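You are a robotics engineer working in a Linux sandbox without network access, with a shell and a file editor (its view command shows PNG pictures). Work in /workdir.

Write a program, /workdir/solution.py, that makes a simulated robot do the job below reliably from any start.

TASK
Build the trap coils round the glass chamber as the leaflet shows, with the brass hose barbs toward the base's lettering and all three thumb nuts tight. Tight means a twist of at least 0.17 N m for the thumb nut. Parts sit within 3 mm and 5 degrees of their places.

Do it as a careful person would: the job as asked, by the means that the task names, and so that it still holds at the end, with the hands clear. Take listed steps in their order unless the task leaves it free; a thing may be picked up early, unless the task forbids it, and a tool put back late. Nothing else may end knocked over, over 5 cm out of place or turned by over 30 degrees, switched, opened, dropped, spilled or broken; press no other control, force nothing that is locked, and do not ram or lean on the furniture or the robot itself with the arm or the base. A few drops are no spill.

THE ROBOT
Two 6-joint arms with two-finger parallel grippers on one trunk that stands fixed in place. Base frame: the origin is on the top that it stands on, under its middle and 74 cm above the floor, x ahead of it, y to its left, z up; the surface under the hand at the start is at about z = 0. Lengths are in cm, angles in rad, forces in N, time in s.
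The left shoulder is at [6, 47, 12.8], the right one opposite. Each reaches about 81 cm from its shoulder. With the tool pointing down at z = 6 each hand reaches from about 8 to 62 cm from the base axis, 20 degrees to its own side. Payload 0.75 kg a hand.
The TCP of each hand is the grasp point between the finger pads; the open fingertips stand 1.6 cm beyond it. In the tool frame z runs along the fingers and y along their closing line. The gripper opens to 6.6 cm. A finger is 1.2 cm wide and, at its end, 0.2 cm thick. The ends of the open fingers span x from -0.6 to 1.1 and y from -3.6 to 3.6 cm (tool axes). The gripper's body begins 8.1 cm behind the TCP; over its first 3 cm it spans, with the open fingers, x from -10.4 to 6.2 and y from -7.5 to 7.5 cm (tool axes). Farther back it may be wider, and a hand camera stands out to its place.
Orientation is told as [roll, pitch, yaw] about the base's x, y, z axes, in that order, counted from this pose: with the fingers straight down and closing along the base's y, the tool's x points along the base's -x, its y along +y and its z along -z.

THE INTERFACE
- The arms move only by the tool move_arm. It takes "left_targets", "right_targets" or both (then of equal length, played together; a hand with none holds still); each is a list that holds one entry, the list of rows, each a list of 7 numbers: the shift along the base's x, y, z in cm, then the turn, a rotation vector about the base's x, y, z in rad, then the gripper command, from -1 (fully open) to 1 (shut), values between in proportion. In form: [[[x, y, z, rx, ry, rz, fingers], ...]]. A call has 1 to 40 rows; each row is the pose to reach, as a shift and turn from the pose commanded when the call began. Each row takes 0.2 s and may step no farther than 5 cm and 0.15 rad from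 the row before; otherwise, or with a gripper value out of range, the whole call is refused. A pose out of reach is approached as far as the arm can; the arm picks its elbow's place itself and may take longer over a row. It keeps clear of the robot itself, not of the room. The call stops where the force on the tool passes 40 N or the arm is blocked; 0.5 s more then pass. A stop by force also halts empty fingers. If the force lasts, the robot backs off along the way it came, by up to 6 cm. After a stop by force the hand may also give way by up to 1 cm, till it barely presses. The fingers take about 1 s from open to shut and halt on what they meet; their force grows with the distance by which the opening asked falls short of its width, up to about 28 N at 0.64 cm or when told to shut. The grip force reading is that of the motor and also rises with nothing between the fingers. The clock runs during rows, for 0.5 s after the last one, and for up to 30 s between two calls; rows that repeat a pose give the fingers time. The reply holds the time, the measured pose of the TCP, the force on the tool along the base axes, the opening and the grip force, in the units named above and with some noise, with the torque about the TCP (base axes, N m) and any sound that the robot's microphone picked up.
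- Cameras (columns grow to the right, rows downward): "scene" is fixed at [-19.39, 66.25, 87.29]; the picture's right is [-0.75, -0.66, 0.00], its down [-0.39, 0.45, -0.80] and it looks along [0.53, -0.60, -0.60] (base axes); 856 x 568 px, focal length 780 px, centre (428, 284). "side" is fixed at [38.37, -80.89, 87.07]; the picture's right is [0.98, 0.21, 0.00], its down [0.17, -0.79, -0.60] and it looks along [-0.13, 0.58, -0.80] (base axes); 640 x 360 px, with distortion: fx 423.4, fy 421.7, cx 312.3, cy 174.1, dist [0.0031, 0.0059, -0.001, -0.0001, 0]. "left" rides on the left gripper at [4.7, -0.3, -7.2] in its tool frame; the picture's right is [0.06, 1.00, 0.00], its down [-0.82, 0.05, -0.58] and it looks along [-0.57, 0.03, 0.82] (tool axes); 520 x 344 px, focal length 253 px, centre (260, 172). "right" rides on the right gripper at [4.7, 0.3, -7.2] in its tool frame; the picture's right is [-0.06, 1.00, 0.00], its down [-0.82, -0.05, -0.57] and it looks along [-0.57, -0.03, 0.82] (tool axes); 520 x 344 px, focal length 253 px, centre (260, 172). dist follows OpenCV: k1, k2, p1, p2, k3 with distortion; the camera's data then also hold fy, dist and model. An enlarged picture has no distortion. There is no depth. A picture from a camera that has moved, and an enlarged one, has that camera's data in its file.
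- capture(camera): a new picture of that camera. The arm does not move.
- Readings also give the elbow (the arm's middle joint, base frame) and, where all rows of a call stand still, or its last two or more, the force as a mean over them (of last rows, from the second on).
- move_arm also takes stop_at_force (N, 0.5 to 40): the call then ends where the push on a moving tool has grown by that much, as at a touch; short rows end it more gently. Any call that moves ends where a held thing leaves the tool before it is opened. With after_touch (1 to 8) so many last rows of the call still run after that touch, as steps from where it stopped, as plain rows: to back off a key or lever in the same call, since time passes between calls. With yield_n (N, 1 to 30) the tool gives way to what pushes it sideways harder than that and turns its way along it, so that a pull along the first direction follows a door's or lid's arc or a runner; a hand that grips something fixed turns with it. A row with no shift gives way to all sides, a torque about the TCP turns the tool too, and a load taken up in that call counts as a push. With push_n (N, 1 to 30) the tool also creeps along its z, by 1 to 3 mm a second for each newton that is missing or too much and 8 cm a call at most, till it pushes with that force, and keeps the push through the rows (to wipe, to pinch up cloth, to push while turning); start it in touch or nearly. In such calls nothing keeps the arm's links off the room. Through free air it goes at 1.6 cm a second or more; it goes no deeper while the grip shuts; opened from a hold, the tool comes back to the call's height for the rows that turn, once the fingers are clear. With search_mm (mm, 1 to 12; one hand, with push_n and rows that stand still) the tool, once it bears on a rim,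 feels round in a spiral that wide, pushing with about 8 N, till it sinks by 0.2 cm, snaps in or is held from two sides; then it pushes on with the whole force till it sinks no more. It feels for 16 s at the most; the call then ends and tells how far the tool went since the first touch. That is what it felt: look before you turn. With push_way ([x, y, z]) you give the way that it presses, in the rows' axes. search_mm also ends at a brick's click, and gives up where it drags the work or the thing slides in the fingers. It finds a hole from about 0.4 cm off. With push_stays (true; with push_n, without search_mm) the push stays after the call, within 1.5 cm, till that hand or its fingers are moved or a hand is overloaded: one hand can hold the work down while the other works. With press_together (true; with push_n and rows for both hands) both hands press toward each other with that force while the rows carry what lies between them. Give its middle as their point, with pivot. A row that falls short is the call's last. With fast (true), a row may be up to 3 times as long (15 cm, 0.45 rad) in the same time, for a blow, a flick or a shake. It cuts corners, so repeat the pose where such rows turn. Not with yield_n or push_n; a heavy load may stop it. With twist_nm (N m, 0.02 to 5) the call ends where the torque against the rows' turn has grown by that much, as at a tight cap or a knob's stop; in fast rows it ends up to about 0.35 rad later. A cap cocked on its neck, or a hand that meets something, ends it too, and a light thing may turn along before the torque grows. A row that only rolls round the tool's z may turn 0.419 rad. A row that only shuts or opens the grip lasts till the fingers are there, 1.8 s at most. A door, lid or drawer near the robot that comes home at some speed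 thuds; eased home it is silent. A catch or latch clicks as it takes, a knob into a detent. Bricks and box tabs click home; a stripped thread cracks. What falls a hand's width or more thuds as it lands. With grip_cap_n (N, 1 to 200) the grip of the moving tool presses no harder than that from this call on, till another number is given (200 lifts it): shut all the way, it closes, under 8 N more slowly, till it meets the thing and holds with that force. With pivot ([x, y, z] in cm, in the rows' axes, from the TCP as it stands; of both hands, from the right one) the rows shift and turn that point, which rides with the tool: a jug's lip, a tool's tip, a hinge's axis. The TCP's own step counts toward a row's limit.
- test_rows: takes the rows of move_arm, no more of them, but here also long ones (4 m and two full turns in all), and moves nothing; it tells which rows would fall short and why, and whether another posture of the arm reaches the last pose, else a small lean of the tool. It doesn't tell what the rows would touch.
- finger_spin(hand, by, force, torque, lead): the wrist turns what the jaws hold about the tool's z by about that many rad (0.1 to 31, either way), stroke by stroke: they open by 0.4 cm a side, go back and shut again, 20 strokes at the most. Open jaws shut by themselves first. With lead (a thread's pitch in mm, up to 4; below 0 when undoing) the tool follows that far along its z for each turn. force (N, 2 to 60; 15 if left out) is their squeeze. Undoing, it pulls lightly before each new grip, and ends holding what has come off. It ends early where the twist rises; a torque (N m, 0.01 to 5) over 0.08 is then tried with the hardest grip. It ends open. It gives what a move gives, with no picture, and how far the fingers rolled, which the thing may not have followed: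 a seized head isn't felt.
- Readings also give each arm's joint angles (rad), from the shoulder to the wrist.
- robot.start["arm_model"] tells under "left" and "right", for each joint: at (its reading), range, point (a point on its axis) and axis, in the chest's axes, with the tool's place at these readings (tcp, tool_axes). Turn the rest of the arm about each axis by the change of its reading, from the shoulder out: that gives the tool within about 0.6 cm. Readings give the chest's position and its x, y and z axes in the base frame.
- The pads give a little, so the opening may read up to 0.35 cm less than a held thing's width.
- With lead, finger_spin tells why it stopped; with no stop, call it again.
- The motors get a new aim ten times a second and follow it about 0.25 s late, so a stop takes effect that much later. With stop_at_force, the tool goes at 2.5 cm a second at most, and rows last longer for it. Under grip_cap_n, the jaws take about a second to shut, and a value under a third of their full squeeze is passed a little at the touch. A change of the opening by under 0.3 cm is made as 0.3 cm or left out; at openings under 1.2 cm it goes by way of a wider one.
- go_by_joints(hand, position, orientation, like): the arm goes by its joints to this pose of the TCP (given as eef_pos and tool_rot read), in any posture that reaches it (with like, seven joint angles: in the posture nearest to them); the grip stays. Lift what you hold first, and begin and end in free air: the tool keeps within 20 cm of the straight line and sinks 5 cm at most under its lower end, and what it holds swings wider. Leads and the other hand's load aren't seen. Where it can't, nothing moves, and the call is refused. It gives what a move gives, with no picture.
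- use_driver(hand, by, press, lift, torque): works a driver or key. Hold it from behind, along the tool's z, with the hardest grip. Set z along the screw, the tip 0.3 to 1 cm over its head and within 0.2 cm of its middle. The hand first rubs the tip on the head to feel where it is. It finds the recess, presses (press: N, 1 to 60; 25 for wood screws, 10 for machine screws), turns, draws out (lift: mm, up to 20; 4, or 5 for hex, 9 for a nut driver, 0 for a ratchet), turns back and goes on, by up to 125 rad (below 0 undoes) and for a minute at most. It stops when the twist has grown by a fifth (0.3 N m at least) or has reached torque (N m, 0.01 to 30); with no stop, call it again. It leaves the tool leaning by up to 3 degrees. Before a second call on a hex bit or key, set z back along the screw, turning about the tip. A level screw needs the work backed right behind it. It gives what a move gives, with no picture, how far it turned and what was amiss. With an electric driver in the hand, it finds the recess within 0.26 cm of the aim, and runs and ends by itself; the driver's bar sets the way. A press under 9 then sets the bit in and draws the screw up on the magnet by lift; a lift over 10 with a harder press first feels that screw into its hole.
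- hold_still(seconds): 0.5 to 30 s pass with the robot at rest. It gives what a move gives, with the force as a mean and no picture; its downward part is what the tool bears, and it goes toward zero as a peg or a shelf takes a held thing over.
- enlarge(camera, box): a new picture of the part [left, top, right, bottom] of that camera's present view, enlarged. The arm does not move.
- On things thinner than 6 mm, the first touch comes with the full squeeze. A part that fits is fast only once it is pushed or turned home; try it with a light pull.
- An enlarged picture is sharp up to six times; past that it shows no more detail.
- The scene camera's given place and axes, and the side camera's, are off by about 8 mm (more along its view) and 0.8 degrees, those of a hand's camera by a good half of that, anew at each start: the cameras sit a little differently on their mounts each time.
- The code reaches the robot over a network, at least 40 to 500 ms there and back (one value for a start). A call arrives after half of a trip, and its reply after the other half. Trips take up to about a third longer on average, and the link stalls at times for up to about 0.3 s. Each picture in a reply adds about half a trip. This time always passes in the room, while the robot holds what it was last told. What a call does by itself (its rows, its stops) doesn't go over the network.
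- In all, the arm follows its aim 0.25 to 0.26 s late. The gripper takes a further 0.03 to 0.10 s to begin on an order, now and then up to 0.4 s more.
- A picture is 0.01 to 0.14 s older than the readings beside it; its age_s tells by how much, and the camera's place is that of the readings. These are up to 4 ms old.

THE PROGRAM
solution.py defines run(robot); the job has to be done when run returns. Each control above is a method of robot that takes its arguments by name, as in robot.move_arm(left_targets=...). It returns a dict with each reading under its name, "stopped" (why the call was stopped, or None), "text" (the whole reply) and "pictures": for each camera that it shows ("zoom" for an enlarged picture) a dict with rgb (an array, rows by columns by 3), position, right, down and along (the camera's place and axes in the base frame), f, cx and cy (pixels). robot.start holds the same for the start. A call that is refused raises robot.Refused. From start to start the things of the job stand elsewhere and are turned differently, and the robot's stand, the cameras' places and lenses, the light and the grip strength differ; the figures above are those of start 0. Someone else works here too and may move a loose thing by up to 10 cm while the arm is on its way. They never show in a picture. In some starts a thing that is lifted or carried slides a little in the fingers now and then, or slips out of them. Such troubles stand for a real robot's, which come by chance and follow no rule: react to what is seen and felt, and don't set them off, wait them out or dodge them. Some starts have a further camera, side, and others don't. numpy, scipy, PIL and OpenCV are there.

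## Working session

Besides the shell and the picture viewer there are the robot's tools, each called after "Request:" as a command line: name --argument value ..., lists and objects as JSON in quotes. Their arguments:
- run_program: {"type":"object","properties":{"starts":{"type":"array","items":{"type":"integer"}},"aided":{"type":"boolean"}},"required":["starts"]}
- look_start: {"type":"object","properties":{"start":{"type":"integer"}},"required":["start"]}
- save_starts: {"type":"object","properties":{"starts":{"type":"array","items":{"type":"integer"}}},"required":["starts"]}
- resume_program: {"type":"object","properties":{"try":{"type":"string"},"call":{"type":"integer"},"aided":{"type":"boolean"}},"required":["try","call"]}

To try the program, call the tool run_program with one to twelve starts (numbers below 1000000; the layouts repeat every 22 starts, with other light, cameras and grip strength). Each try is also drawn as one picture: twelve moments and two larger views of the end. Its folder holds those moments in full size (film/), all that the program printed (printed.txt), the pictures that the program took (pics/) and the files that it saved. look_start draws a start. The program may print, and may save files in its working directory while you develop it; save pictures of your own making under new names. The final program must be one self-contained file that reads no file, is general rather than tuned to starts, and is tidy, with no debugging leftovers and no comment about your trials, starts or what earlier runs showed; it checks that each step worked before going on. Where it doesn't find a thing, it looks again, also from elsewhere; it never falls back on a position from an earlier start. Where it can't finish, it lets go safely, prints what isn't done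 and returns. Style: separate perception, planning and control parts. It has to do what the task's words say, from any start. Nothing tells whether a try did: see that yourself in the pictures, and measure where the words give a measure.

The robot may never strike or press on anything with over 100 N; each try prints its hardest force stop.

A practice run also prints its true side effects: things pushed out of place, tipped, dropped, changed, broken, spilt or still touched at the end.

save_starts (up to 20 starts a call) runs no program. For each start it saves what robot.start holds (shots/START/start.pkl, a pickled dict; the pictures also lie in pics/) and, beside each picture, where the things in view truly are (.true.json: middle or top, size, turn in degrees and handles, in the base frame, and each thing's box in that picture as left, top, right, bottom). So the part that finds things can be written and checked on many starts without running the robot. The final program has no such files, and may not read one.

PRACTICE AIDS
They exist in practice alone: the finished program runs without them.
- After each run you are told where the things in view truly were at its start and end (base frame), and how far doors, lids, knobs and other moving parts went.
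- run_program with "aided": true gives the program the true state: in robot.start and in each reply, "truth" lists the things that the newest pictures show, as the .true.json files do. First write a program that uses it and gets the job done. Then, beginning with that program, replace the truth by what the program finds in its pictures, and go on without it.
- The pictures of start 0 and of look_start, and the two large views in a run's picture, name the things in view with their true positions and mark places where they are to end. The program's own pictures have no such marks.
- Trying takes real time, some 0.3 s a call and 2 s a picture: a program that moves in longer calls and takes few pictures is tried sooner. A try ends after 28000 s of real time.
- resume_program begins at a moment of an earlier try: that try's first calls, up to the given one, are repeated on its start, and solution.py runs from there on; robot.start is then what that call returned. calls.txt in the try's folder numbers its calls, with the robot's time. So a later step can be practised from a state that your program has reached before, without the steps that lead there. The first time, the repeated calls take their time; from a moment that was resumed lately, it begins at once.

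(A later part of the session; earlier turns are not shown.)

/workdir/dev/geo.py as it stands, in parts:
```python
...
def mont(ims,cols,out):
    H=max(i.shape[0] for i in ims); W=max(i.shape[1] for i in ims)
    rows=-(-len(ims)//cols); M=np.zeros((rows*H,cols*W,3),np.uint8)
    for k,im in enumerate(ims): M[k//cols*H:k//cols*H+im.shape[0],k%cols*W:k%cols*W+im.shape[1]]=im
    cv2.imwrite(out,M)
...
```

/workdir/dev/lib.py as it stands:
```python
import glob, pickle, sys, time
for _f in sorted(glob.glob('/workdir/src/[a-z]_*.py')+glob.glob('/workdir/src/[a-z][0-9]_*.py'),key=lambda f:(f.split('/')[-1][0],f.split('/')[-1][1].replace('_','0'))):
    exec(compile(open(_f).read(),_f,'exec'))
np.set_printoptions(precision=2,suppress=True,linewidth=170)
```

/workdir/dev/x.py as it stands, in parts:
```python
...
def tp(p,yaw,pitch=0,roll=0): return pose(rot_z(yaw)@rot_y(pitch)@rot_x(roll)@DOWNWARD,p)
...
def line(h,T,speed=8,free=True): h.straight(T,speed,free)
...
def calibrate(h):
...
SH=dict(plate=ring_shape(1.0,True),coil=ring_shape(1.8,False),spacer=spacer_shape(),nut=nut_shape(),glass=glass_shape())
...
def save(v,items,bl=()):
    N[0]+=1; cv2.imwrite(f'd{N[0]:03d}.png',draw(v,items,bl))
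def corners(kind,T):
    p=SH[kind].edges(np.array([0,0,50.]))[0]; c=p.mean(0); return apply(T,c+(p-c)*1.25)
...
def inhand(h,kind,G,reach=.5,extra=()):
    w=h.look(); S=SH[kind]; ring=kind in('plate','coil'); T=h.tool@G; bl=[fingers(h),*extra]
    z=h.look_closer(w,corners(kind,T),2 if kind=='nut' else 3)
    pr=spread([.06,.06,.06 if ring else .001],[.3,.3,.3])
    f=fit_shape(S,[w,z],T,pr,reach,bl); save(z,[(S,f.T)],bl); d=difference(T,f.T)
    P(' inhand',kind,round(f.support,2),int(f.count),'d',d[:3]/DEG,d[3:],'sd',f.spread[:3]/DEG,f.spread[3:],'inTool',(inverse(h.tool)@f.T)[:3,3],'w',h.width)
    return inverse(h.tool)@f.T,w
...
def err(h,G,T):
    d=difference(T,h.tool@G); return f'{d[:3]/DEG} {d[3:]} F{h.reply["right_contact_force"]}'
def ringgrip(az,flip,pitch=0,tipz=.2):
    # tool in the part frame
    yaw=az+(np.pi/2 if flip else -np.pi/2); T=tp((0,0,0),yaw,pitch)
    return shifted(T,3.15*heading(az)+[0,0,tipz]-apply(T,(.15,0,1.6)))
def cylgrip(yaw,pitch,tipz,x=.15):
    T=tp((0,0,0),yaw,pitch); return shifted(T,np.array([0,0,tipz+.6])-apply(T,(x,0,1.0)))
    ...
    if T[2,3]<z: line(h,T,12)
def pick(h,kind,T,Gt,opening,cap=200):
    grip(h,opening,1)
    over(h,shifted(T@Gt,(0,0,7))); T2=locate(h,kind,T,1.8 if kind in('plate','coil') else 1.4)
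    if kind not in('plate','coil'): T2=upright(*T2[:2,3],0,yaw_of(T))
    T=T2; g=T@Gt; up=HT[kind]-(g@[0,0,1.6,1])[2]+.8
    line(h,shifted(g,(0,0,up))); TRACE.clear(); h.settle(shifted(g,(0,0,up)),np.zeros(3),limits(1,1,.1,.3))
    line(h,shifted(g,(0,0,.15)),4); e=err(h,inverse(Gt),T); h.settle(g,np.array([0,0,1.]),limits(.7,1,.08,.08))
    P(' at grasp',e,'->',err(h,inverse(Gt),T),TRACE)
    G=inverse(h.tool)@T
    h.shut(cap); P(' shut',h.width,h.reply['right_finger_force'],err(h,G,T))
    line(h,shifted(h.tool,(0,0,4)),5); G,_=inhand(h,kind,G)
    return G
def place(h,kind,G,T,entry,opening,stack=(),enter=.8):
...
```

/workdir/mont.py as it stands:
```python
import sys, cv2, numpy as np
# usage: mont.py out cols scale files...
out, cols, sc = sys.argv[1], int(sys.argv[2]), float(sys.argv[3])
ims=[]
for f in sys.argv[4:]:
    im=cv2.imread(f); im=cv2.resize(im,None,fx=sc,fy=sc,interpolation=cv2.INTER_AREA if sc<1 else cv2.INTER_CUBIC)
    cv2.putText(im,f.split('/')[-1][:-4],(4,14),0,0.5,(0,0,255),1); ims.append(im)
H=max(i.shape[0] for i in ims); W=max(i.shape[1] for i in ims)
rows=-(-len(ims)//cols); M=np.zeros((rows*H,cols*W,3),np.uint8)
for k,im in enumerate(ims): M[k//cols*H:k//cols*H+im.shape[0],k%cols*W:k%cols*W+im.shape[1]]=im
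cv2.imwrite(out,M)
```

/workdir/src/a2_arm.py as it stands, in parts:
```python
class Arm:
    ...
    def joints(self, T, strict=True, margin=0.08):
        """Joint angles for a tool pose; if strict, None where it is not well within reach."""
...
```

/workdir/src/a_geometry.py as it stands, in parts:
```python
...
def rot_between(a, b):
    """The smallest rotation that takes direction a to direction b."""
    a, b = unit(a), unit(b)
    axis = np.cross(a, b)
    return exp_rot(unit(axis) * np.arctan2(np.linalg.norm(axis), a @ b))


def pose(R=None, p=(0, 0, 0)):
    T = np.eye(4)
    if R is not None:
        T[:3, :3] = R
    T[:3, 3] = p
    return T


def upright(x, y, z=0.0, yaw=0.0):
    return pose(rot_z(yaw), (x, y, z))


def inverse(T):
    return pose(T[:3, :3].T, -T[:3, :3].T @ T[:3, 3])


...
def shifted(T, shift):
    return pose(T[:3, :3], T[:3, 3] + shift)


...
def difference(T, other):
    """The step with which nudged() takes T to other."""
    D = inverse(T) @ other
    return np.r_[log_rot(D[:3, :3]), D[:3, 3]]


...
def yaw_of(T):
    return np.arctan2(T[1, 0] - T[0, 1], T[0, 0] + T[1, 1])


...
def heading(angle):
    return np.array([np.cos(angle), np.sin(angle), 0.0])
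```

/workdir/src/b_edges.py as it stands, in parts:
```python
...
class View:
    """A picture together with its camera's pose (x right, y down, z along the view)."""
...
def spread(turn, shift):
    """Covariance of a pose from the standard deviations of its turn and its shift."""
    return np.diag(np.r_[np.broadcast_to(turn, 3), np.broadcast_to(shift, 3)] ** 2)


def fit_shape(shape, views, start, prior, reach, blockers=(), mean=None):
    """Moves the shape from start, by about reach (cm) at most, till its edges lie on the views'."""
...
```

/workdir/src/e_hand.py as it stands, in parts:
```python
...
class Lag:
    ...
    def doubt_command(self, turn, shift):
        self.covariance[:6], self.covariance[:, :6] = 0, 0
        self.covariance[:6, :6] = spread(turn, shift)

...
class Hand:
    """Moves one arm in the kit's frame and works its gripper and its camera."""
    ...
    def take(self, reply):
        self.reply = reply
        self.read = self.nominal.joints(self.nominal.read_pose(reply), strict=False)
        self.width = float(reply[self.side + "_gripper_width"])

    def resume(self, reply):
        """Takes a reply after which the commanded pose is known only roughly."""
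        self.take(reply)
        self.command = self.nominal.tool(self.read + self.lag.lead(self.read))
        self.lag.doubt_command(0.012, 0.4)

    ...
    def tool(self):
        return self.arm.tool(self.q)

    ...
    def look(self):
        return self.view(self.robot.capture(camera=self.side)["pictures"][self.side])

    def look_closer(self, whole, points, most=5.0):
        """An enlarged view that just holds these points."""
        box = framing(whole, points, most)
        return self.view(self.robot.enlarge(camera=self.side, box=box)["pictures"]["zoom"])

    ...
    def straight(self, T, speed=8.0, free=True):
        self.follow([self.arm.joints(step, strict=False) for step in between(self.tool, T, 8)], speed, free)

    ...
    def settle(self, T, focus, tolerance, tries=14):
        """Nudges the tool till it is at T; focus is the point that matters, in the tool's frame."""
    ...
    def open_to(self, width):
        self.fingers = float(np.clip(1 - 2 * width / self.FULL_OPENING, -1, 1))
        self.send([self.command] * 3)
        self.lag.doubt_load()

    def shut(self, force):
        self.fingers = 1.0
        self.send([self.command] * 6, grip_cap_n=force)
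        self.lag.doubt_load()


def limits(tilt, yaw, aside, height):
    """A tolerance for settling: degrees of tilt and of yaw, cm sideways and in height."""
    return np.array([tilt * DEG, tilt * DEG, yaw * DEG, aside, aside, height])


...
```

```bash
cd /workdir/runs/014_start0; cut -c1-330 out.txt;  python3 ../../mont.py /tmp/a.png 4 .75 $(ls d0*.png | tail -16)
```

```text
cal 0.88 572 pred err [ 0.01  0.01 -0.01] [ 0.01 -0.01 -0.03] off [ 0.   -0.36 -0.29  2.03 -2.07 -1.2 ] [ 0.45 -0.49 -0.22] [ 0.28  0.57 -0.53] [-0.52  0.27 -0.02] 2.2
 locate nut 0.75 [  1.85 -19.41   0.01] moved [0.05 0.09] -0.0
 at grasp [0.15 0.14 0.03] [0.02 0.02 0.1 ] F[0.3, 0.4, -1.3] -> [0.14 0.03 0.02] [-0.04  0.01  0.01] F[-0.8, -0.9, -0.8] [0, 1]
 shut 2.33 28.0 [0. 0. 0.] [0.01 0.   0.02] F[-2.7, -0.4, 0.3]
 inhand nut 0.63 126 d [-0.28 -0.52  0.  ] [ 0.08 -0.   -0.03] sd [0.95 0.71 0.06] [0.04 0.02 0.04] inTool [-0.11 -0.01  1.94] w 2.33
 inhand nut 0.7 126 d [ 0.72 -0.28  0.  ] [ 0.04  0.01 -0.05] sd [0.91 0.6  0.06] [0.03 0.02 0.04] inTool [-0.14 -0.02  1.99] w 2.33
 sight 0.94 197 [ 0.14 -0.04  0.  ] [ 0.02 -0.    0.01] tip [ 0.01 -0.03  0.01]
 hover True [3] [ 0.12 -0.08  0.14] [ 0.    0.   -0.06] F[-1.3, -1.1, -1.7]
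 entered [-0.73  0.75 -0.12] [ 0.04  0.01 -0.01] F[0.9, 0.8, -1.3]
 inhand nut 0.66 126 d [1.17 0.05 0.  ] [ 0.02  0.02 -0.03] sd [0.9  0.63 0.06] [0.03 0.02 0.04] inTool [-0.13 -0.    1.98] w 2.33
nut [ 0.02  0.03 11.37] q [ 0.74  0.27  1.61 -0.01  1.3   0.73]
s rolled: 6.301 | strokes: 4 63.099999999999994 6.54 [1.8, 2.8, 1.9]
  tool [ 0.12 -0.12 12.74] 1.6 nut [ 0.03 -0.02 10.69] 0.71 1.1 q [0.73 0.27 1.63 0.01 1.27 1.21]
s rolled: 6.44 | strokes: 3 63.900000000000006 6.57 [3.3, 3.1, 0.7]
  tool [ 0.04 -0.26 12.15] 3.0 nut [-0.03 -0.08 10.57] 0.7 1.2 q [0.71 0.28 1.64 0.04 1.25 2.58]
s rolled: 3.176 | strokes: 4 75.4 6.6 [0.5, 0.8, 1.7]
  tool [ 0.2  -0.21 10.71] 3.5 nut [-0.59 -0.14  9.16] 0.26 5.2 q [0.7  0.3  1.66 0.05 1.21 3.04]
s rolled: 2.827 | strokes: 4 74.89999999999998 6.6 [-1.4, 0.0, 1.3]
  tool [ 0.1  -0.19  9.26] 5.1 nut [ 0.43 -0.87  8.42] 0.27 7.7 q [0.7  0.33 1.67 0.06 1.19 3.04]
[-0.    0.01  0.    0.   -0.   -0.01]
 locate nut 0.7 [ 14.94 -29.97  -0.01] moved [0.04 0.03] 0.0
 at grasp [ 0.13  0.42 -0.27] [-0.17  0.04  0.09] F[-2.8, -0.8, 0.4] -> [ 0.12  0.24 -0.16] [-0.05  0.01 -0.01] F[-2.7, 0.3, -0.8] [0, 1]
 shut 0.0 22.2 [ 0.05 -0.23  0.05] [ 0.07  0.05 -0.01] F[0.4, 0.9, 0.1]
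 inhand nut 0.08 18 d [-0.05  0.19  0.  ] [0.09 0.02 0.04] sd [3.39 3.39 0.06] [0.14 0.18 0.27] inTool [-0.14  0.01  1.85] w 0.0
 inhand nut 0.12 11 d [0.02 0.08 0.  ] [ 0.04 -0.01  0.02] sd [3.44 3.39 0.06] [0.15 0.3  0.27] inTool [-0.18  0.    1.83] w 0.0
 sight 0.88 113 [0.15 0.17 0.07] [ 0. -0.  0.] tip [ 0.04 -0.03  0.  ]
 hover True [7] [ 0.03 -0.08 -0.06] [-0.04 -0.04  0.05] F[-0.8, -1.0, -0.3]
 entered [-0.36  0.32 -0.05] [-0.02 -0.02  0.34] F[-4.7, -4.4, -1.6]
 inhand nut 0.08 16 d [-0.07 -0.01 -0.  ] [-0.01  0.04 -0.  ] sd [3.41 3.38 0.06] [0.15 0.13 0.27] inTool [-0.14  0.05  1.85] w 0.0
nut [-0.1   0.02 11.71] q [ 0.7   0.53  1.23 -0.01  1.39  0.71]
s rolled: 0.0 | strokes: 0 | stopped: the jaws are shut, and hold nothing 2.5 0.0 [-4.6, -3.1, -1.2]
  tool [-0.2   0.01 13.57] 0.5 nut [ 0.19 -0.05 11.91] 0.0 0.6 q [ 0.7   0.53  1.23 -0.01  1.39  0.71]
s rolled: 0.0 | strokes: 0 | stopped: the jaws are shut, and hold nothing 2.6000000000000227 0.0 [-3.9, -3.2, -0.7]
  tool [-0.19  0.02 13.57] 0.5 nut [ 0.2  -0.07 11.91] 0.0 0.6 q [ 0.7   0.53  1.23 -0.01  1.39  0.71]
s rolled: 0.0 | strokes: 0 | stopped: the jaws are shut, and hold nothing 2.5 0.0 [-3.7, -2.8, -0.1]
  tool [-0.18  0.03 13.58] 0.4 nut [ 0.22 -0.02 11.92] 0.0 0.6 q [ 0.7   0.53  1.22 -0.01  1.39  0.71]
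s rolled: 0.0 | strokes: 0 | stopped: the jaws are shut, and hold nothing 2.599999999999966 0.0 [-3.1, -2.9, -0.9]
  tool [-0.13  0.02 13.59] 0.4 nut [ 0.26 -0.07 11.93] 0.0 0.6 q [ 0.7   0.53  1.22 -0.01  1.39  0.71]
[ 0.  0.  0. -0. -0.  0.]
[  0.     0.     0.     0.     0.     0.     5.3    9.91   7.88   2.78   3.54   4.82 -14.97 -11.02 -10.69  -2.8    0.13  -0.26  -0.87  -1.61   1.13  -0.71]
```

```bash
cd /workdir/runs/014_start0; python3 ../../mont.py /tmp/a.png 4 .75 d00[5-9].png d010.png d011.png; grep -n "finger_spin" calls.txt | cut -c1-200 | head -5; cut -c1-150 calls.txt | sed -n 55,75p
```

```text
54:54 135.7 s finger_spin
57:57 199.6 s finger_spin
60:60 275.0 s finger_spin
63:63 349.9 s finger_spin
96:96 403.7 s finger_spin
55 135.8 s capture
56 136.0 s enlarge
57 199.6 s finger_spin
58 199.7 s capture
59 199.8 s enlarge
60 275.0 s finger_spin
61 275.1 s capture
62 275.3 s enlarge
63 349.9 s finger_spin
64 350.0 s capture
65 350.2 s enlarge
66 352.0 s move_arm
67 354.4 s move_arm
68 355.6 s move_arm
69 359.9 s move_arm
70 365.7 s move_arm
71 368.5 s move_arm
72 368.7 s capture
73 368.9 s enlarge
74 371.8 s move_arm
75 373.7 s move_arm
```

View /tmp/a.png

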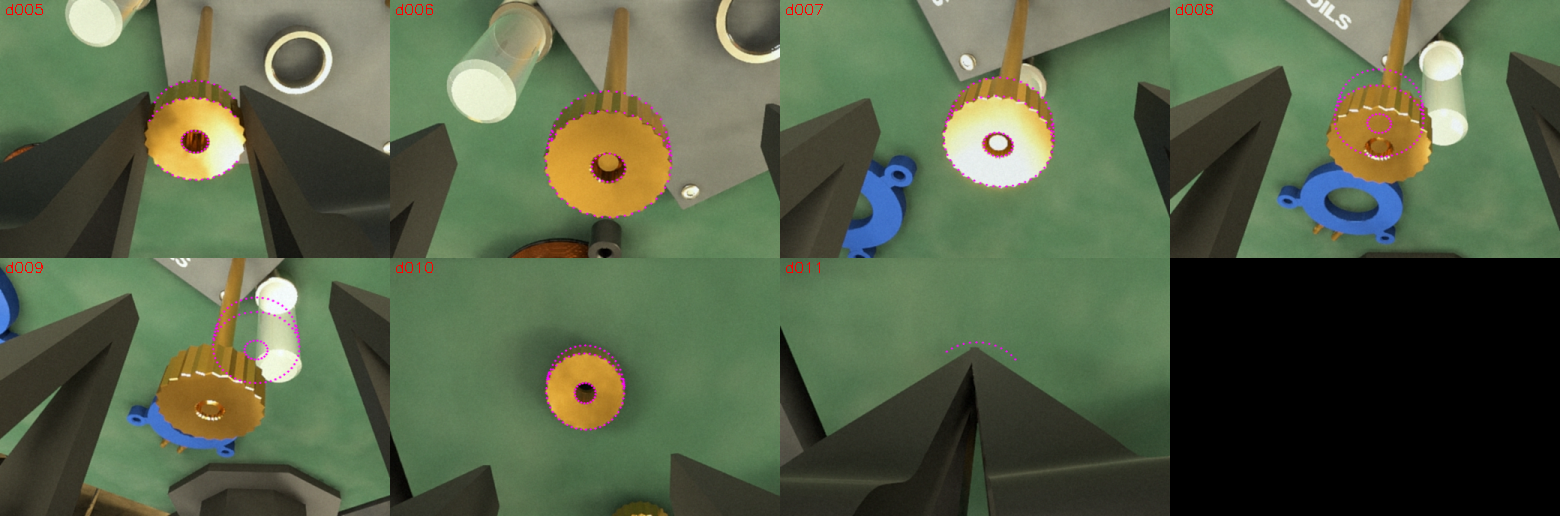

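```bash
cd /workdir; python3 - <<'E'
p='/workdir/dev/x.py'; s=open(p).read()
s=s.replace("f=fit_shape(S,[w,z],T,pr,reach,bl); save(z,[(S,f.T)],bl); d=difference(T,f.T)","f=max([fit_shape(S,[w,z],T@upright(0,0,0,a*DEG),pr,reach,bl) for a in((0,-4,4,-8,8) if ring else (0,))],key=lambda f:f.support); save(z,[(S,f.T)],bl); d=difference(T,f.T)")
s=s.replace("def pick(h,kind,T,Gt,opening,cap=200):","""def pick(h,*a):
    for i in range(3):
        try: return pick1(h,*a)
        except Stopped as e: P(e,h.tool[:3,3],h.width)
def pick1(h,kind,T,Gt,opening,cap=200):""")
s+='''
def roll(h,by,step=.35,**o):
    n=int(np.ceil(abs(by)/step)); c=h.command
    rows=[[0,0,0,*map(float,c[:3,2]*by*(k+1)/n),h.fingers] for k in range(n)]; rows+=rows[-1:]*2
    h.take(h.robot.move_arm(right_targets=[rows],**o)); st=h.reply['stopped']
    h.command=h.nominal.tool(h.read) if st else c@upright(0,0,0,by)
    if st: h.lag.doubt_command(.01,.4)
    return st
def nutsee(h,T):
    w=h.look(); z=h.look_closer(w,corners('nut',T),2); S=SH['nut']
    f=max([fit_shape(S,[w,z],shifted(T,(0,0,dz)),spread([.01,.01,.001],[.05,.05,.5]),.3,w.blockers) for dz in(0,-.3,.3)],key=lambda f:f.support); save(z,[(S,f.T)],w.blockers)
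    return f
def tz(h): return round(float(np.array(h.reply['right_moment'])@h.nominal.tool(h.read)[:3,2]),3)
def lag5(h): return round((h.nominal.joints(h.command,strict=False)[5]-h.read[5])*1e3,1)
'''
open(p,'w').write(s)
E
cat > solution.py <<'E'
exec(open('/workdir/dev/x.py').read())
def run(robot):
  try: run2(robot)
  finally: pickle.dump(LOG,open('log.pkl','wb'))
def run2(robot):
    h=Hand(robot,'right',upright(-35,18)); calibrate(h)
    def at(x,y,yaw=0,back=0): 
        e=heading((yaw+90)*DEG); return upright(x-34.8-back*e[0],y+18.7-back*e[1],0,(yaw+90)*DEG)
    st=[]
    def ring(kind,T,z,az,flip,tipz,k=0):
        Gt=ringgrip(az*DEG,flip,0,tipz); G=pick(h,kind,T,Gt,3.4); D=upright(0,0,z,k*120*DEG); place(h,kind,G,D,ROD_TOP,2.7,st); st.append((SH[kind],D,.05))
    def best(kind,T,z,tipz):
        c=[]
        for k in range(1 if kind=='plate' else 3):
          for a in ((60,-60) if kind=='plate' else (60,180,300)):
            for flip in(0,1):
                az=a+((20 if flip else -12) if z<3 else 0); Gt=ringgrip(az*DEG,flip,0,tipz); D=upright(0,0,z,k*120*DEG)
                q1,q2,q3=h.arm.joints(T@Gt),h.arm.joints(D@Gt),h.arm.joints(shifted(T@Gt,(0,0,15)))
                if q1 is not None and q2 is not None and q3 is not None: c.append((abs(q1[5])+abs(q2[5]),az,flip,k))
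        _,az,flip,k=min(c); P(kind,az,flip,k); ring(kind,T,z,az,flip,tipz,k)
    best('plate',at(16.7,-11.2,150,.05),1,.2)
    best('coil',at(38.4,-2.9,172,.975),2,.5)
    T=at(30.7,-27,-90); G=pick(h,'glass',T,cylgrip(60*DEG,0,5.5),3.6,12); place(h,'glass',G,upright(0,0,1),SOCKET_TOP,2.8,st,.6); st.append((SH['glass'],upright(0,0,1),.05))
    for (x,y),yaw,pitch,k in(((49.6,-16.7),1.5,0,0),((41.4,5.7),1,-.3,1),((49.5,6.9),.9,-.62,2)):
        T=at(x,y,-90); G=pick(h,'spacer',T,cylgrip(yaw,pitch,1.8),3); D=upright(*RODS[k][:2],3.8); place(h,'spacer',G,D,ROD_TOP,2.4,st); st.append((SH['spacer'],D,.05))
    best('coil',at(45.2,-34.7,-90,.975),7.4,.75)
    best('plate',at(16.4,-30.9,-80,.05),9.2,.2)
    k=2; T=at(36.6,-38.2,-90); G=pick(h,'nut',T,cylgrip(-1.9,0,.35,0),3.8); D=upright(*RODS[k][:2],10.2); place(h,'nut',G,D,ROD_TOP,3.4,st,.7)
    P('CALL',h.reply['clock']); r=h.robot; h.robot=None; pickle.dump(dict(values=h.calibration.values,state=h.lag.state,cov=h.lag.covariance,command=h.command,G=G),open('state.pkl','wb')); h.robot=r
    P('nut',(h.tool@G)[:3,3]-RODS[k], 'q',h.q)
    N=upright(*RODS[k][:2],10.7); R=(h.tool@G)[:3,:3]
    h.straight(pose(rot_between(R[:,2],UP)@R,N[:3,3]-[0,0,.2])@inverse(G),3,False); P('pressed',(h.tool@G)[:3,3]-RODS[k],h.reply['right_contact_force'])
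    for i in range(9):
        h.shut(10); t0=h.reply['clock']; q0=h.read[5]
        s=roll(h,2.9-h.read[5],twist_nm=.1); P('stroke',round(h.read[5]-q0,2),s and s[:150],'tz',tz(h),'lag',lag5(h),h.tool[:3,3]-RODS[k],h.reply['right_contact_force'],h.width,round(h.reply['clock']-t0,1))
        h.open_to(3.3); f=nutsee(h,N); N=upright(*RODS[k][:2],f.T[2,3]); P('   nut',f.T[:3,3]-RODS[k],round(f.support,2))
        roll(h,-2.9-h.read[5],.4); g=tp(N[:3,3]+[0,0,1.9],yaw_of(h.tool@pose(DOWNWARD))); TRACE.clear(); h.settle(g,np.array([0,0,1.]),limits(.7,5,.08,.08)); P('   settle',TRACE)
        if s: break
    h.shut(200)
    for i in range(14):
        q0=h.read[5]; roll(h,.04); P('tight',round((h.read[5]-q0)*1e3,1),'tz',tz(h),'lag',lag5(h),h.reply['text'].split('chest axes')[1][60:].replace('\n',' | '))
        if abs(tz(h))>.4: break
    h.open_to(4); line(h,shifted(h.tool,(0,0,4)))
E
```

```text
(no output)
```

Request:
run_program --starts '[0]'

```text
start 0: the program ran to its end; ended at 644 s after 380 calls; force stops 0; side effects: none; picture: runs/015_start0/film.png
truly, at the start (base frame, cm): cooling plate middle [16.7, -11.2, 0.5], turned 150.0 degrees; magnet coil middle [38.4, -2.9, 0.9], turned 172.0 degrees; cooling plate middle [16.4, -30.9, 0.5], turned -80.0 degrees; magnet coil middle [45.2, -34.7, 0.9], turned -90.0 degrees; glass trap chamber middle [30.7, -27.0, 3.5], turned -97.0 degrees; spacer middle [41.4, 5.7, 1.8], turned 166.0 degrees; spacer middle [49.5, 6.9, 1.8], turned -164.0 degrees; spacer middle [49.6, -16.7, 1.8], turned 144.0 degrees; thumb nut middle [49.7, -48.7, 0.7], turned 9.0 degrees; thumb nut middle [36.6, -38.2, 0.7], turned 102.0 degrees; thumb nut middle [55.6, -47.1, 0.7], turned 87.0 degrees; heater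 sleeve middle [35.8, 47.8, 2.9], turned -90.0 degrees; narrow shield tube middle [45.8, 50.3, 4.5], turned -90.0 degrees; wide shield lid middle [28.8, 57.3, 0.8], turned -90.0 degrees; vapour cell middle [27.3, 22.8, 2.5], turned -90.0 degrees; copper solenoid middle [36.8, 21.8, 3.8], turned -90.0 degrees
truly, at the end (base frame, cm): cooling plate middle [34.9, -18.8, 1.5], turned -90.0 degrees; magnet coil middle [34.3, -19.6, 2.9], turned 150.0 degrees; cooling plate middle [34.8, -18.8, 9.7], turned -90.0 degrees; magnet coil middle [35.8, -18.7, 8.3], turned -90.0 degrees; glass trap chamber middle [34.8, -18.7, 4.5], turned -97.0 degrees; spacer middle [32.2, -14.2, 5.6], turned 170.0 degrees; spacer middle [32.3, -23.2, 5.6], turned -149.0 degrees; spacer middle [40.0, -18.8, 5.6], turned 146.0 degrees; thumb nut middle [49.7, -48.7, 0.7], turned 9.0 degrees; thumb nut middle [32.2, -23.2, 10.8], turned 107.0 degrees; thumb nut middle [55.6, -47.1, 0.7], turned 87.0 degrees; heater sleeve middle [35.8, 47.8, 2.9], turned -90.0 degrees; leaflet middle [62.5, -18.0, 13.3], turned -90.0 degrees; narrow shield tube middle [45.8, 50.3, 4.5], turned -90.0 degrees; wide shield lid middle [28.8, 57.3, 0.8], turned -90.0 degrees; vapour cell middle [27.3, 22.8, 2.5], turned -90.0 degrees
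```

```bash
cd /workdir/runs/015_start0; grep -v "inhand\|sight\|shut\|locate" out.txt | cut -c1-260
```

```text
cal 0.89 573 pred err [ 0.01  0.01 -0.03] [-0.    0.02 -0.01] off [ 0.   -0.27 -0.45  2.   -2.   -1.27] [ 0.45 -0.49 -0.2 ] [ 0.3   0.59 -0.6 ] [-0.57  0.25 -0.02] 1.8
plate 80 1 0
 at grasp [ 0.01 -0.29 -0.1 ] [0.12 0.08 0.07] F[-1.0, -2.5, 0.7] -> [-0.34 -0.04 -0.12] [ 0.01 -0.07  0.02] F[-0.6, -1.3, -0.7] [2, 1]
 hover True [3] [0.21 0.03 0.27] [ 0.03  0.03 -0.04] F[3.0, 1.7, -0.9]
 entered [ 0.49 -0.44 -0.21] [-0.02 -0.02  0.06] F[1.1, -0.5, -0.8]
 down [ 0.26 -0.27 -0.14] [-0.01  0.02  0.57] F[-4.0, -4.6, 5.9]
coil 288 0 2
 at grasp [0.01 0.04 0.1 ] [0.06 0.07 0.18] F[-1.4, -2.3, -0.8] -> [-0.29  0.24 -0.04] [ 0.06 -0.04 -0.07] F[-2.9, -2.7, -0.5] [1, 4]
 hover True [2] [0.24 0.03 0.17] [-0.01  0.02 -0.05] F[-0.6, -0.9, -3.7]
 entered [ 0.35  1.02 -0.03] [-0.1  -0.04  0.1 ] F[0.4, 0.7, -3.4]
 down [-0.15  0.26 -0.19] [-0.02 -0.07  0.03] F[-0.4, -0.8, -5.1]
 at grasp [ 0.14 -0.13 -0.21] [0.17 0.02 0.06] F[3.5, 1.9, 0.6] -> [0.02 0.   0.02] [ 0.  0. -0.] F[1.0, 0.9, -1.0] [0, 2]
 hover True [2] [-0.07  0.02 -0.13] [ 0.03  0.02 -0.01] F[0.7, 0.3, -1.6]
 entered [-0.5   0.53 -0.09] [0.01 0.03 0.13] F[-1.5, -1.5, -1.5]
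 down [-0.09 -0.   -0.08] [0.07 0.07 0.05] F[3.0, 3.2, 1.1]
 at grasp [-0.15  0.29  0.15] [-0.12 -0.08  0.02] F[-2.2, -1.2, -0.6] -> [0.01 0.16 0.1 ] [-0.06 -0.02  0.03] F[-1.1, -0.7, 0.2] [0, 1]
 hover True [3] [ 0.21 -0.11 -0.06] [-0.06 -0.   -0.03] F[-0.4, 0.3, -0.8]
 entered [ 0.46 -0.43 -0.08] [-0.04 -0.02  0.05] F[-1.4, -1.1, -0.6]
 down [ 0.14  0.03 -0.08] [-0.01  0.04 -0.  ] F[0.5, 0.7, 0.0]
 at grasp [ 0.15 -0.06 -0.09] [0.11 0.07 0.35] F[-3.9, -5.4, -0.6] -> [0.13 0.2  0.24] [-0.04  0.09  0.08] F[2.1, 3.0, 1.1] [3, 2]
 hover True [4] [-0.04 -0.08 -0.31] [ 0.04 -0.01 -0.05] F[0.9, 0.0, -0.9]
 entered [-1.01  0.71  0.08] [0.07 0.06 0.01] F[0.6, 0.5, -0.5]
 down [ 0.17 -0.07  0.09] [0.02 0.12 0.14] F[0.9, 1.1, 2.1]
 at grasp [-0.15  0.49 -0.05] [-0.06 -0.18 -0.08] F[-3.0, -4.5, -1.1] -> [0.26 0.14 0.37] [-0.05  0.04 -0.01] F[-4.7, -4.9, -1.2] [2, 10]
 hover True [4] [-0.29  0.2  -0.44] [ 0.01 -0.05  0.02] F[0.9, 0.5, -1.0]
 entered [-0.38  0.12 -0.01] [-0.02 -0.01 -0.21] F[0.4, 0.1, -0.8]
 down [ 0.22 -0.09  0.24] [0.06 0.04 0.21] F[-4.7, -6.2, 7.8]
coil 300 1 0
 at grasp [-0.1  -0.26 -0.19] [ 0.17 -0.06  0.13] F[1.7, 0.6, -0.7] -> [0.19 0.09 0.2 ] [-0.02  0.    0.08] F[-0.7, -0.3, -1.1] [1, 1]
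 hover True [2] [-0.06  0.05 -0.08] [0.04 0.03 0.02] F[1.8, 1.6, -1.6]
 entered [ 0.26 -0.37 -0.12] [ 0.01 -0.01  0.03] F[1.3, 1.3, -2.6]
 down [-0.02 -0.22 -0.09] [ 0.1   0.04 -0.  ] F[1.1, 1.7, -1.9]
plate -60 1 0
 at grasp [-0.19  0.28  0.36] [-0.19 -0.05  0.07] F[-2.0, -1.5, -2.8] -> [-0.1  -0.11 -0.  ] [ 0.04  0.01 -0.02] F[0.6, 1.6, -1.3] [1, 1]
 hover True [1] [ 0.09 -0.15  0.04] [ 0.02 -0.04 -0.01] F[-0.3, -0.9, -1.9]
 entered [ 0.77 -0.64  0.04] [0.04 0.06 0.08] F[0.3, 1.3, -1.1]
 down [-0.01 -0.08 -0.02] [ 0.04 -0.02  0.01] F[-0.9, -1.4, -2.7]
 at grasp [ 0.02  0.04 -0.3 ] [ 0.02 -0.    0.09] F[-0.8, -0.6, -1.5] -> [-0.07  0.31 -0.19] [-0.04 -0.03 -0.05] F[-1.7, -0.1, -1.6] [3, 2]
 hover True [4] [-0.05  0.17  0.12] [-0.02  0.05 -0.14] F[1.2, 1.3, -0.1]
 entered [ 0.56 -0.49  0.05] [-0.01  0.05  0.43] F[-0.7, 1.1, 8.1]
CALL 478.5
nut [ 0.03  0.1  11.65] q [ 0.74  0.22  1.66 -0.01  1.21  2.64]
pressed [-0.03  0.   10.77] [-1.5, -0.3, -0.5]
stroke 0.24 None tz -0.096 lag 11.7 [-0.03 -0.   12.7 ] [-0.8, -0.1, 0.7] 2.42 1.6
   nut [ 0.01 -0.01 10.8 ] 0.63
   settle [2]
stroke 5.78 None tz -0.113 lag 0.4 [-0.03  0.01 12.7 ] [-2.2, -2.2, -0.1] 2.45 7.2
   nut [ 0.01  0.   10.71] 0.69
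   settle [3]
stroke 5.79 None tz -0.049 lag 3.6 [-0.02 -0.01 12.65] [-2.1, -2.6, 0.1] 2.39 7.2
   nut [-0.   -0.01 10.61] 0.71
   settle [1]
stroke 5.79 None tz -0.09 lag 9.0 [-0.03  0.05 12.53] [-1.2, -0.5, 0.3] 2.39 6.4
   nut [-0.01 -0.01 10.52] 0.69
   settle [4]
stroke 5.77 None tz -0.08 lag 11.2 [ 0.    0.06 12.4 ] [2.2, 2.0, 0.5] 2.39 6.5
   nut [-0.01 -0.   10.43] 0.67
   settle [2]
stroke 5.78 None tz -0.096 lag 8.5 [-0.02  0.02 12.29] [0.9, -0.1, 0.4] 2.39 6.0
   nut [-0.   -0.02 10.35] 0.66
   settle [3]
stroke 5.78 None tz -0.146 lag 8.5 [-0.03  0.01 12.19] [0.4, 0.6, 0.4] 2.39 6.8
   nut [ 0.02 -0.02 10.28] 0.64
   settle [1]
stroke 3.7 stopped in row 12 (right hand): the torque grew by the amount asked; the commanded pose is now the measured one tz 0.179 lag 0.0 [-0.4   0.03 12.17] [-3.1, -2.1, 0.8] 2.39 3.8
   nut [ 0.    0.01 10.22] 0.63
   settle [5]
tight 29.7 tz -0.221 lag 12.1 
tight 35.7 tz -0.273 lag 16.4 
tight 43.2 tz -0.242 lag 13.1 
tight 37.2 tz -0.254 lag 16.0 
tight 44.8 tz -0.238 lag 11.2 
tight 41.2 tz -0.16 lag 9.9 
tight 41.8 tz -0.134 lag 8.2 
tight 34.4 tz -0.145 lag 13.8 
tight 44.6 tz -0.14 lag 9.2 
tight 41.6 tz -0.083 lag 7.6 
tight 34.9 tz -0.092 lag 12.8 
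tight 34.8 tz -0.198 lag 17.9 
tight 43.6 tz -0.279 lag 14.3 
tight 39.1 tz -0.267 lag 15.1 
```

```bash
cd /workdir; tail -62 runs/015_start0/calls.txt | tr '\n' ';' | cut -c1-1600; cat >> dev/x.py <<'E'
class Fake:
    def __init__(s,robot,start): s._r=robot; s.start=start
    def __getattr__(s,k): return getattr(s._r,k)
def restore(robot,run,start=0):
    S=pickle.load(open(f'/workdir/runs/{run}/state.pkl','rb')); h=Hand(Fake(robot,pickle.load(open(f'/workdir/shots/{start}/start.pkl','rb'))),'right',upright(-35,18))
    h.calibration.values=S['values']; h.lag.state=S['state']; h.lag.covariance=S['cov']; h.resume(robot.start); return h
def truenut(h,X):
    r=h.robot.capture(camera='right'); t=[t for t in r['truth'] if t['name']=='thumb nut' and np.hypot(t['centre'][0]-X[0],t['centre'][1]-X[1])<1.5] if isinstance(r['truth'],list) else r['truth']
    return t[0]['yaw'] if t else None
E
```

```text
319 531.6 s move_arm;320 538.0 s move_arm;321 539.5 s move_arm;322 539.6 s capture;323 540.0 s enlarge;324 544.1 s move_arm;325 545.6 s move_arm;326 546.8 s move_arm;327 548.1 s move_arm;328 549.3 s move_arm;329 551.7 s move_arm;330 558.2 s move_arm;331 559.6 s move_arm;332 559.7 s capture;333 559.9 s enlarge;334 564.1 s move_arm;335 565.3 s move_arm;336 566.5 s move_arm;337 569.0 s move_arm;338 575.0 s move_arm;339 576.4 s move_arm;340 576.5 s capture;341 576.7 s enlarge;342 580.9 s move_arm;343 582.3 s move_arm;344 583.5 s move_arm;345 584.8 s move_arm;346 587.2 s move_arm;347 594.0 s move_arm;348 595.5 s move_arm;349 595.6 s capture;350 595.8 s enlarge;351 599.9 s move_arm;352 601.1 s move_arm;353 603.8 s move_arm;354 607.6 s move_arm;355 609.5 s move_arm;356 609.6 s capture;357 609.8 s enlarge;358 613.0 s move_arm;359 614.2 s move_arm;360 616.6 s move_arm;361 618.0 s move_arm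;362 619.3 s move_arm;363 620.5 s move_arm;364 622.5 s move_arm;365 623.8 s move_arm;366 625.0 s move_arm;367 626.2 s move_arm;368 627.5 s move_arm;369 628.7 s move_arm;370 629.9 s move_arm;371 631.1 s move_arm;372 632.4 s move_arm;373 633.6 s move_arm;374 634.8 s move_arm;375 636.1 s move_arm;376 637.3 s move_arm;377 638.5 s move_arm;378 639.7 s move_arm;379 641.2 s move_arm;380 643.6 s move_arm;
```

```bash
cd /workdir; cat > solution.py <<'E'
exec(open('/workdir/dev/x.py').read())
def run(robot):
    h=restore(robot,'015_start0'); X=(32.2,-23.2); h.shut(200); P(h.width,h.reply['right_finger_force'],h.read)
    roll(h,2.2); P('start',round(h.read[5]/DEG),truenut(h,X),tz(h))
    for i in range(46):
        roll(h,.1); t=h.reply['text'].split('chest axes')[1][60:].replace('\n',' | '); P(round(h.read[5]/DEG),truenut(h,X),tz(h),h.width,h.reply['right_contact_force'],t[:80])
        if h.read[5]>2.9: break
    h.open_to(4); P(truenut(h,X))
E
```

```text
(no output)
```

Request:
resume_program --try "015_start0" --call 352 --aided true

```text
start 0: the program ran to its end; ended at 659 s after 77 calls; force stops 0; side effects: tc nut is still touched; picture: runs/016_start0/film.png
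truly, at the start (base frame, cm): cooling plate middle [16.7, -11.2, 0.5], turned 150.0 degrees; magnet coil middle [38.4, -2.9, 0.9], turned 172.0 degrees; cooling plate middle [16.4, -30.9, 0.5], turned -80.0 degrees; magnet coil middle [45.2, -34.7, 0.9], turned -90.0 degrees; glass trap chamber middle [30.7, -27.0, 3.5], turned -97.0 degrees; spacer middle [41.4, 5.7, 1.8], turned 166.0 degrees; spacer middle [49.5, 6.9, 1.8], turned -164.0 degrees; spacer middle [49.6, -16.7, 1.8], turned 144.0 degrees; thumb nut middle [49.7, -48.7, 0.7], turned 9.0 degrees; thumb nut middle [36.6, -38.2, 0.7], turned 102.0 degrees; thumb nut middle [55.6, -47.1, 0.7], turned 87.0 degrees; heater sleeve middle [35.8, 47.8, 2.9], turned -90.0 degrees; narrow shield tube middle [45.8, 50.3, 4.5], turned -90.0 degrees; wide shield lid middle [28.8, 57.3, 0.8], turned -90.0 degrees; vapour cell middle [27.3, 22.8, 2.5], turned -90.0 degrees; copper solenoid middle [36.8, 21.8, 3.8], turned -90.0 degrees
truly, at the end (base frame, cm): cooling plate middle [34.9, -18.7, 1.5], turned -90.0 degrees; magnet coil middle [34.3, -19.6, 2.9], turned 150.0 degrees; cooling plate middle [34.8, -18.8, 9.7], turned -90.0 degrees; magnet coil middle [35.8, -18.7, 8.3], turned -90.0 degrees; glass trap chamber middle [34.8, -18.7, 4.5], turned -97.0 degrees; spacer middle [32.2, -14.2, 5.6], turned 170.0 degrees; spacer middle [32.3, -23.2, 5.6], turned -149.0 degrees; spacer middle [40.0, -18.8, 5.6], turned 146.0 degrees; thumb nut middle [49.7, -48.7, 0.7], turned 9.0 degrees; thumb nut middle [32.2, -23.2, 10.8], turned 101.0 degrees; thumb nut middle [55.6, -47.1, 0.7], turned 87.0 degrees; heater sleeve middle [35.8, 47.8, 2.9], turned -90.0 degrees; narrow shield tube middle [45.8, 50.3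, 4.5], turned -90.0 degrees; wide shield lid middle [28.8, 57.3, 0.8], turned -90.0 degrees; leaflet middle [62.5, -18.0, 13.3], turned -90.0 degrees; vapour cell middle [27.3, 22.8, 2.5], turned -90.0 degrees
```

```bash
cd /workdir; cat $(ls -d runs/* | tail -1)/out.txt
```

```text
2.33 27.8 [ 0.74  0.27  1.66 -0.04  1.26 -2.89]
start -39 157.0 -0.081
-34 152.0 -0.099 2.33 [0.1, 0.8, 0.1] 
-28 146.0 -0.129 2.33 [0.4, 1.7, 1.4] 
-23 140.0 -0.074 2.33 [0.2, 1.4, 1.0] 
-17 135.0 -0.124 2.33 [0.3, 0.0, -0.2] 
-11 129.0 -0.108 2.33 [1.4, 1.0, -0.2] 
-6 124.0 -0.163 2.33 [1.5, 1.1, 0.6] 
0 118.0 -0.194 2.33 [1.0, 1.1, 0.3] 
5 113.0 -0.209 2.33 [-0.2, 0.1, 0.9] 
11 109.0 -0.234 2.33 [0.4, 1.0, 0.2] 
17 105.0 -0.331 2.33 [0.4, 0.4, 0.2] 
23 103.0 -0.317 2.36 [-1.6, -1.1, -0.6] 
28 102.0 -0.306 2.36 [-0.5, -0.6, 3.6] 
34 102.0 -0.189 2.33 [-2.4, -0.2, 3.2] 
40 102.0 -0.207 2.29 [-5.7, -3.4, 1.9] 
46 102.0 -0.264 2.29 [-4.7, -1.3, 4.5] 
52 102.0 -0.23 2.26 [-3.6, -0.7, 3.5] 
58 102.0 -0.024 2.14 [-6.6, -1.7, 3.0] 
63 101.0 -0.123 2.08 [-5.6, -1.3, 2.7] 
69 101.0 -0.12 2.01 [-6.7, -0.6, 2.5] 
75 101.0 0.019 0.0 [-1.3, -1.4, -0.5] d in row 3 (right hand): the held thing left the tool; the commanded pose is now
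80 101.0 -0.087 0.0 [-1.2, -0.6, -0.4] 
86 101.0 -0.041 0.0 [-1.0, 0.3, 0.4] 
92 101.0 -0.072 0.0 [-2.5, -1.3, -0.7] 
98 101.0 -0.042 0.0 [-1.6, -0.8, -2.5] 
103 101.0 -0.072 0.0 [-2.6, -0.8, 0.1] 
109 101.0 -0.049 0.0 [-1.3, -1.9, -0.4] 
115 101.0 -0.081 0.0 [-1.3, -1.0, -0.1] 
121 101.0 -0.042 0.0 [-2.6, -1.0, -0.8] 
127 101.0 -0.023 0.0 [-1.1, -1.7, 0.8] 
132 101.0 -0.051 0.0 [-1.6, -1.3, 0.5] 
138 101.0 -0.058 0.0 [-2.9, -3.2, -0.7] 
144 101.0 -0.088 0.0 [-1.9, -2.3, -0.7] 
150 101.0 -0.076 0.0 [-3.1, -2.9, -0.3] 
156 101.0 -0.068 0.0 [-1.9, -1.9, -0.4] 
161 101.0 -0.067 0.0 [-4.4, -3.2, -0.7] 
167 101.0 -0.078 0.0 [-2.3, -2.4, -0.9] 
101.0
```

```bash
cd /workdir; cat > /tmp/m.py <<'E'
exec(open('/workdir/dev/geo.py').read())
ims=[]
for i in range(20):
    s=pickle.load(open(f'shots/{i}/start.pkl','rb')); row=[]
    for cam in('scene','right','left'):
        v=View(s['pictures'][cam]); g=cv2.GaussianBlur(v.rgb.astype(np.float32),(0,0),.8)+6
        c=np.log(g[...,[0,2]]/g[...,1:2]); m=(c[...,0]<-.15)&(c[...,1]<-.1)
        if m.sum()>500: row.append(f'{cam} {np.median(c[m],0)} sd{np.std(c[m],0)} G{np.percentile(g[...,1][m],[2,50,98]).round()}')
    print(i,*row)
    if i in(3,7,11,14,16,19): ims.append(cv2.resize(s['pictures']['scene']['rgb'][...,::-1],None,fx=.62,fy=.62,interpolation=cv2.INTER_AREA))
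mont(ims,3,'/tmp/a.png')
E
python3 /tmp/m.py
```

```text
0 scene [-0.26 -0.34] sd[0.04 0.03] G[ 64. 115. 131.] right [-0.28 -0.34] sd[0.04 0.02] G[ 91. 155. 187.] left [-0.29 -0.32] sd[0.04 0.02] G[ 58. 136. 190.]
1 scene [-0.29 -0.35] sd[0.04 0.03] G[ 65. 129. 147.] right [-0.27 -0.36] sd[0.05 0.04] G[ 84. 136. 162.] left [-0.24 -0.34] sd[0.03 0.02] G[ 73. 127. 165.]
2 scene [-0.25 -0.36] sd[0.04 0.03] G[ 56. 113. 132.] right [-0.28 -0.36] sd[0.06 0.05] G[ 43. 110. 141.] left [-0.21 -0.39] sd[0.03 0.02] G[ 55.  92. 132.]
3 scene [-0.26 -0.32] sd[0.04 0.02] G[ 69. 129. 149.] right [-0.27 -0.32] sd[0.07 0.05] G[ 95. 155. 185.] left [-0.28 -0.34] sd[0.03 0.02] G[ 56. 119. 169.]
4 scene [-0.31 -0.3 ] sd[0.04 0.03] G[ 47. 105. 122.] right [-0.29 -0.33] sd[0.06 0.04] G[ 54. 146. 191.] left [-0.24 -0.38] sd[0.03 0.02] G[ 63. 108. 152.]
5 scene [-0.22 -0.38] sd[0.03 0.03] G[ 69. 114. 129.] right [-0.25 -0.36] sd[0.03 0.02] G[ 77. 124. 148.] left [-0.22 -0.36] sd[0.03 0.02] G[ 69. 108. 146.]
6 scene [-0.29 -0.32] sd[0.04 0.03] G[ 74. 141. 162.] right [-0.32 -0.28] sd[0.06 0.04] G[ 96. 156. 179.] left [-0.3  -0.29] sd[0.04 0.02] G[ 67. 136. 190.]
7 scene [-0.25 -0.37] sd[0.04 0.02] G[ 86. 157. 185.] right [-0.26 -0.35] sd[0.03 0.02] G[100. 173. 202.] left [-0.25 -0.35] sd[0.03 0.02] G[ 71. 144. 206.]
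8 scene [-0.21 -0.4 ] sd[0.03 0.03] G[ 74. 113. 127.] right [-0.24 -0.37] sd[0.05 0.04] G[ 94. 135. 159.] left [-0.23 -0.38] sd[0.03 0.02] G[ 74. 111. 140.]
9 scene [-0.29 -0.33] sd[0.04 0.03] G[ 66. 121. 136.] right [-0.26 -0.35] sd[0.05 0.03] G[108. 155. 169.] left [-0.26 -0.37] sd[0.03 0.02] G[ 84. 129. 162.]
10 scene [-0.21 -0.33] sd[0.03 0.02] G[ 75. 123. 142.] right [-0.22 -0.34] sd[0.06 0.04] G[105. 148. 174.] left [-0.24 -0.33] sd[0.03 0.02] G[ 56. 122. 174.]
11 scene [-0.23 -0.35] sd[0.03 0.02] G[ 96. 157. 175.] right [-0.22 -0.37] sd[0.03 0.02] G[ 88. 142. 161.] left [-0.24 -0.33] sd[0.03 0.02] G[ 86. 142. 188.]
12 scene [-0.23 -0.34] sd[0.03 0.03] G[ 44. 107. 130.] right [-0.25 -0.33] sd[0.05 0.04] G[ 77. 123. 144.] left [-0.22 -0.36] sd[0.03 0.02] G[ 64. 110. 149.]
13 scene [-0.23 -0.34] sd[0.03 0.03] G[ 64. 122. 143.] right [-0.25 -0.33] sd[0.05 0.04] G[ 86. 136. 172.] left [-0.21 -0.35] sd[0.03 0.02] G[ 70. 141. 202.]
14 scene [-0.2  -0.36] sd[0.03 0.03] G[ 90. 137. 151.] right [-0.19 -0.37] sd[0.06 0.05] G[ 96. 138. 190.] left [-0.21 -0.32] sd[0.03 0.02] G[ 69. 133. 189.]
15 scene [-0.24 -0.3 ] sd[0.03 0.03] G[ 63. 122. 143.] right [-0.22 -0.37] sd[0.07 0.05] G[ 78. 127. 172.] left [-0.24 -0.36] sd[0.03 0.02] G[ 59. 107. 150.]
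16 scene [-0.27 -0.35] sd[0.04 0.03] G[ 58. 111. 131.] right [-0.23 -0.37] sd[0.03 0.02] G[ 78. 123. 149.] left [-0.21 -0.37] sd[0.03 0.02] G[ 71. 115. 159.]
17 scene [-0.27 -0.34] sd[0.04 0.03] G[ 79. 152. 183.] right [-0.25 -0.33] sd[0.07 0.05] G[ 86. 145. 184.] left [-0.23 -0.34] sd[0.03 0.02] G[ 65. 124. 181.]
18 scene [-0.23 -0.37] sd[0.03 0.03] G[ 75. 118. 133.] right [-0.32 -0.31] sd[0.06 0.04] G[ 87. 139. 158.] left [-0.24 -0.33] sd[0.03 0.02] G[ 86. 128. 174.]
19 scene [-0.28 -0.3 ] sd[0.04 0.02] G[ 66. 117. 132.] right [-0.31 -0.3 ] sd[0.04 0.02] G[ 66. 128. 151.] left [-0.26 -0.28] sd[0.03 0.02] G[ 63.  99. 137.]
```

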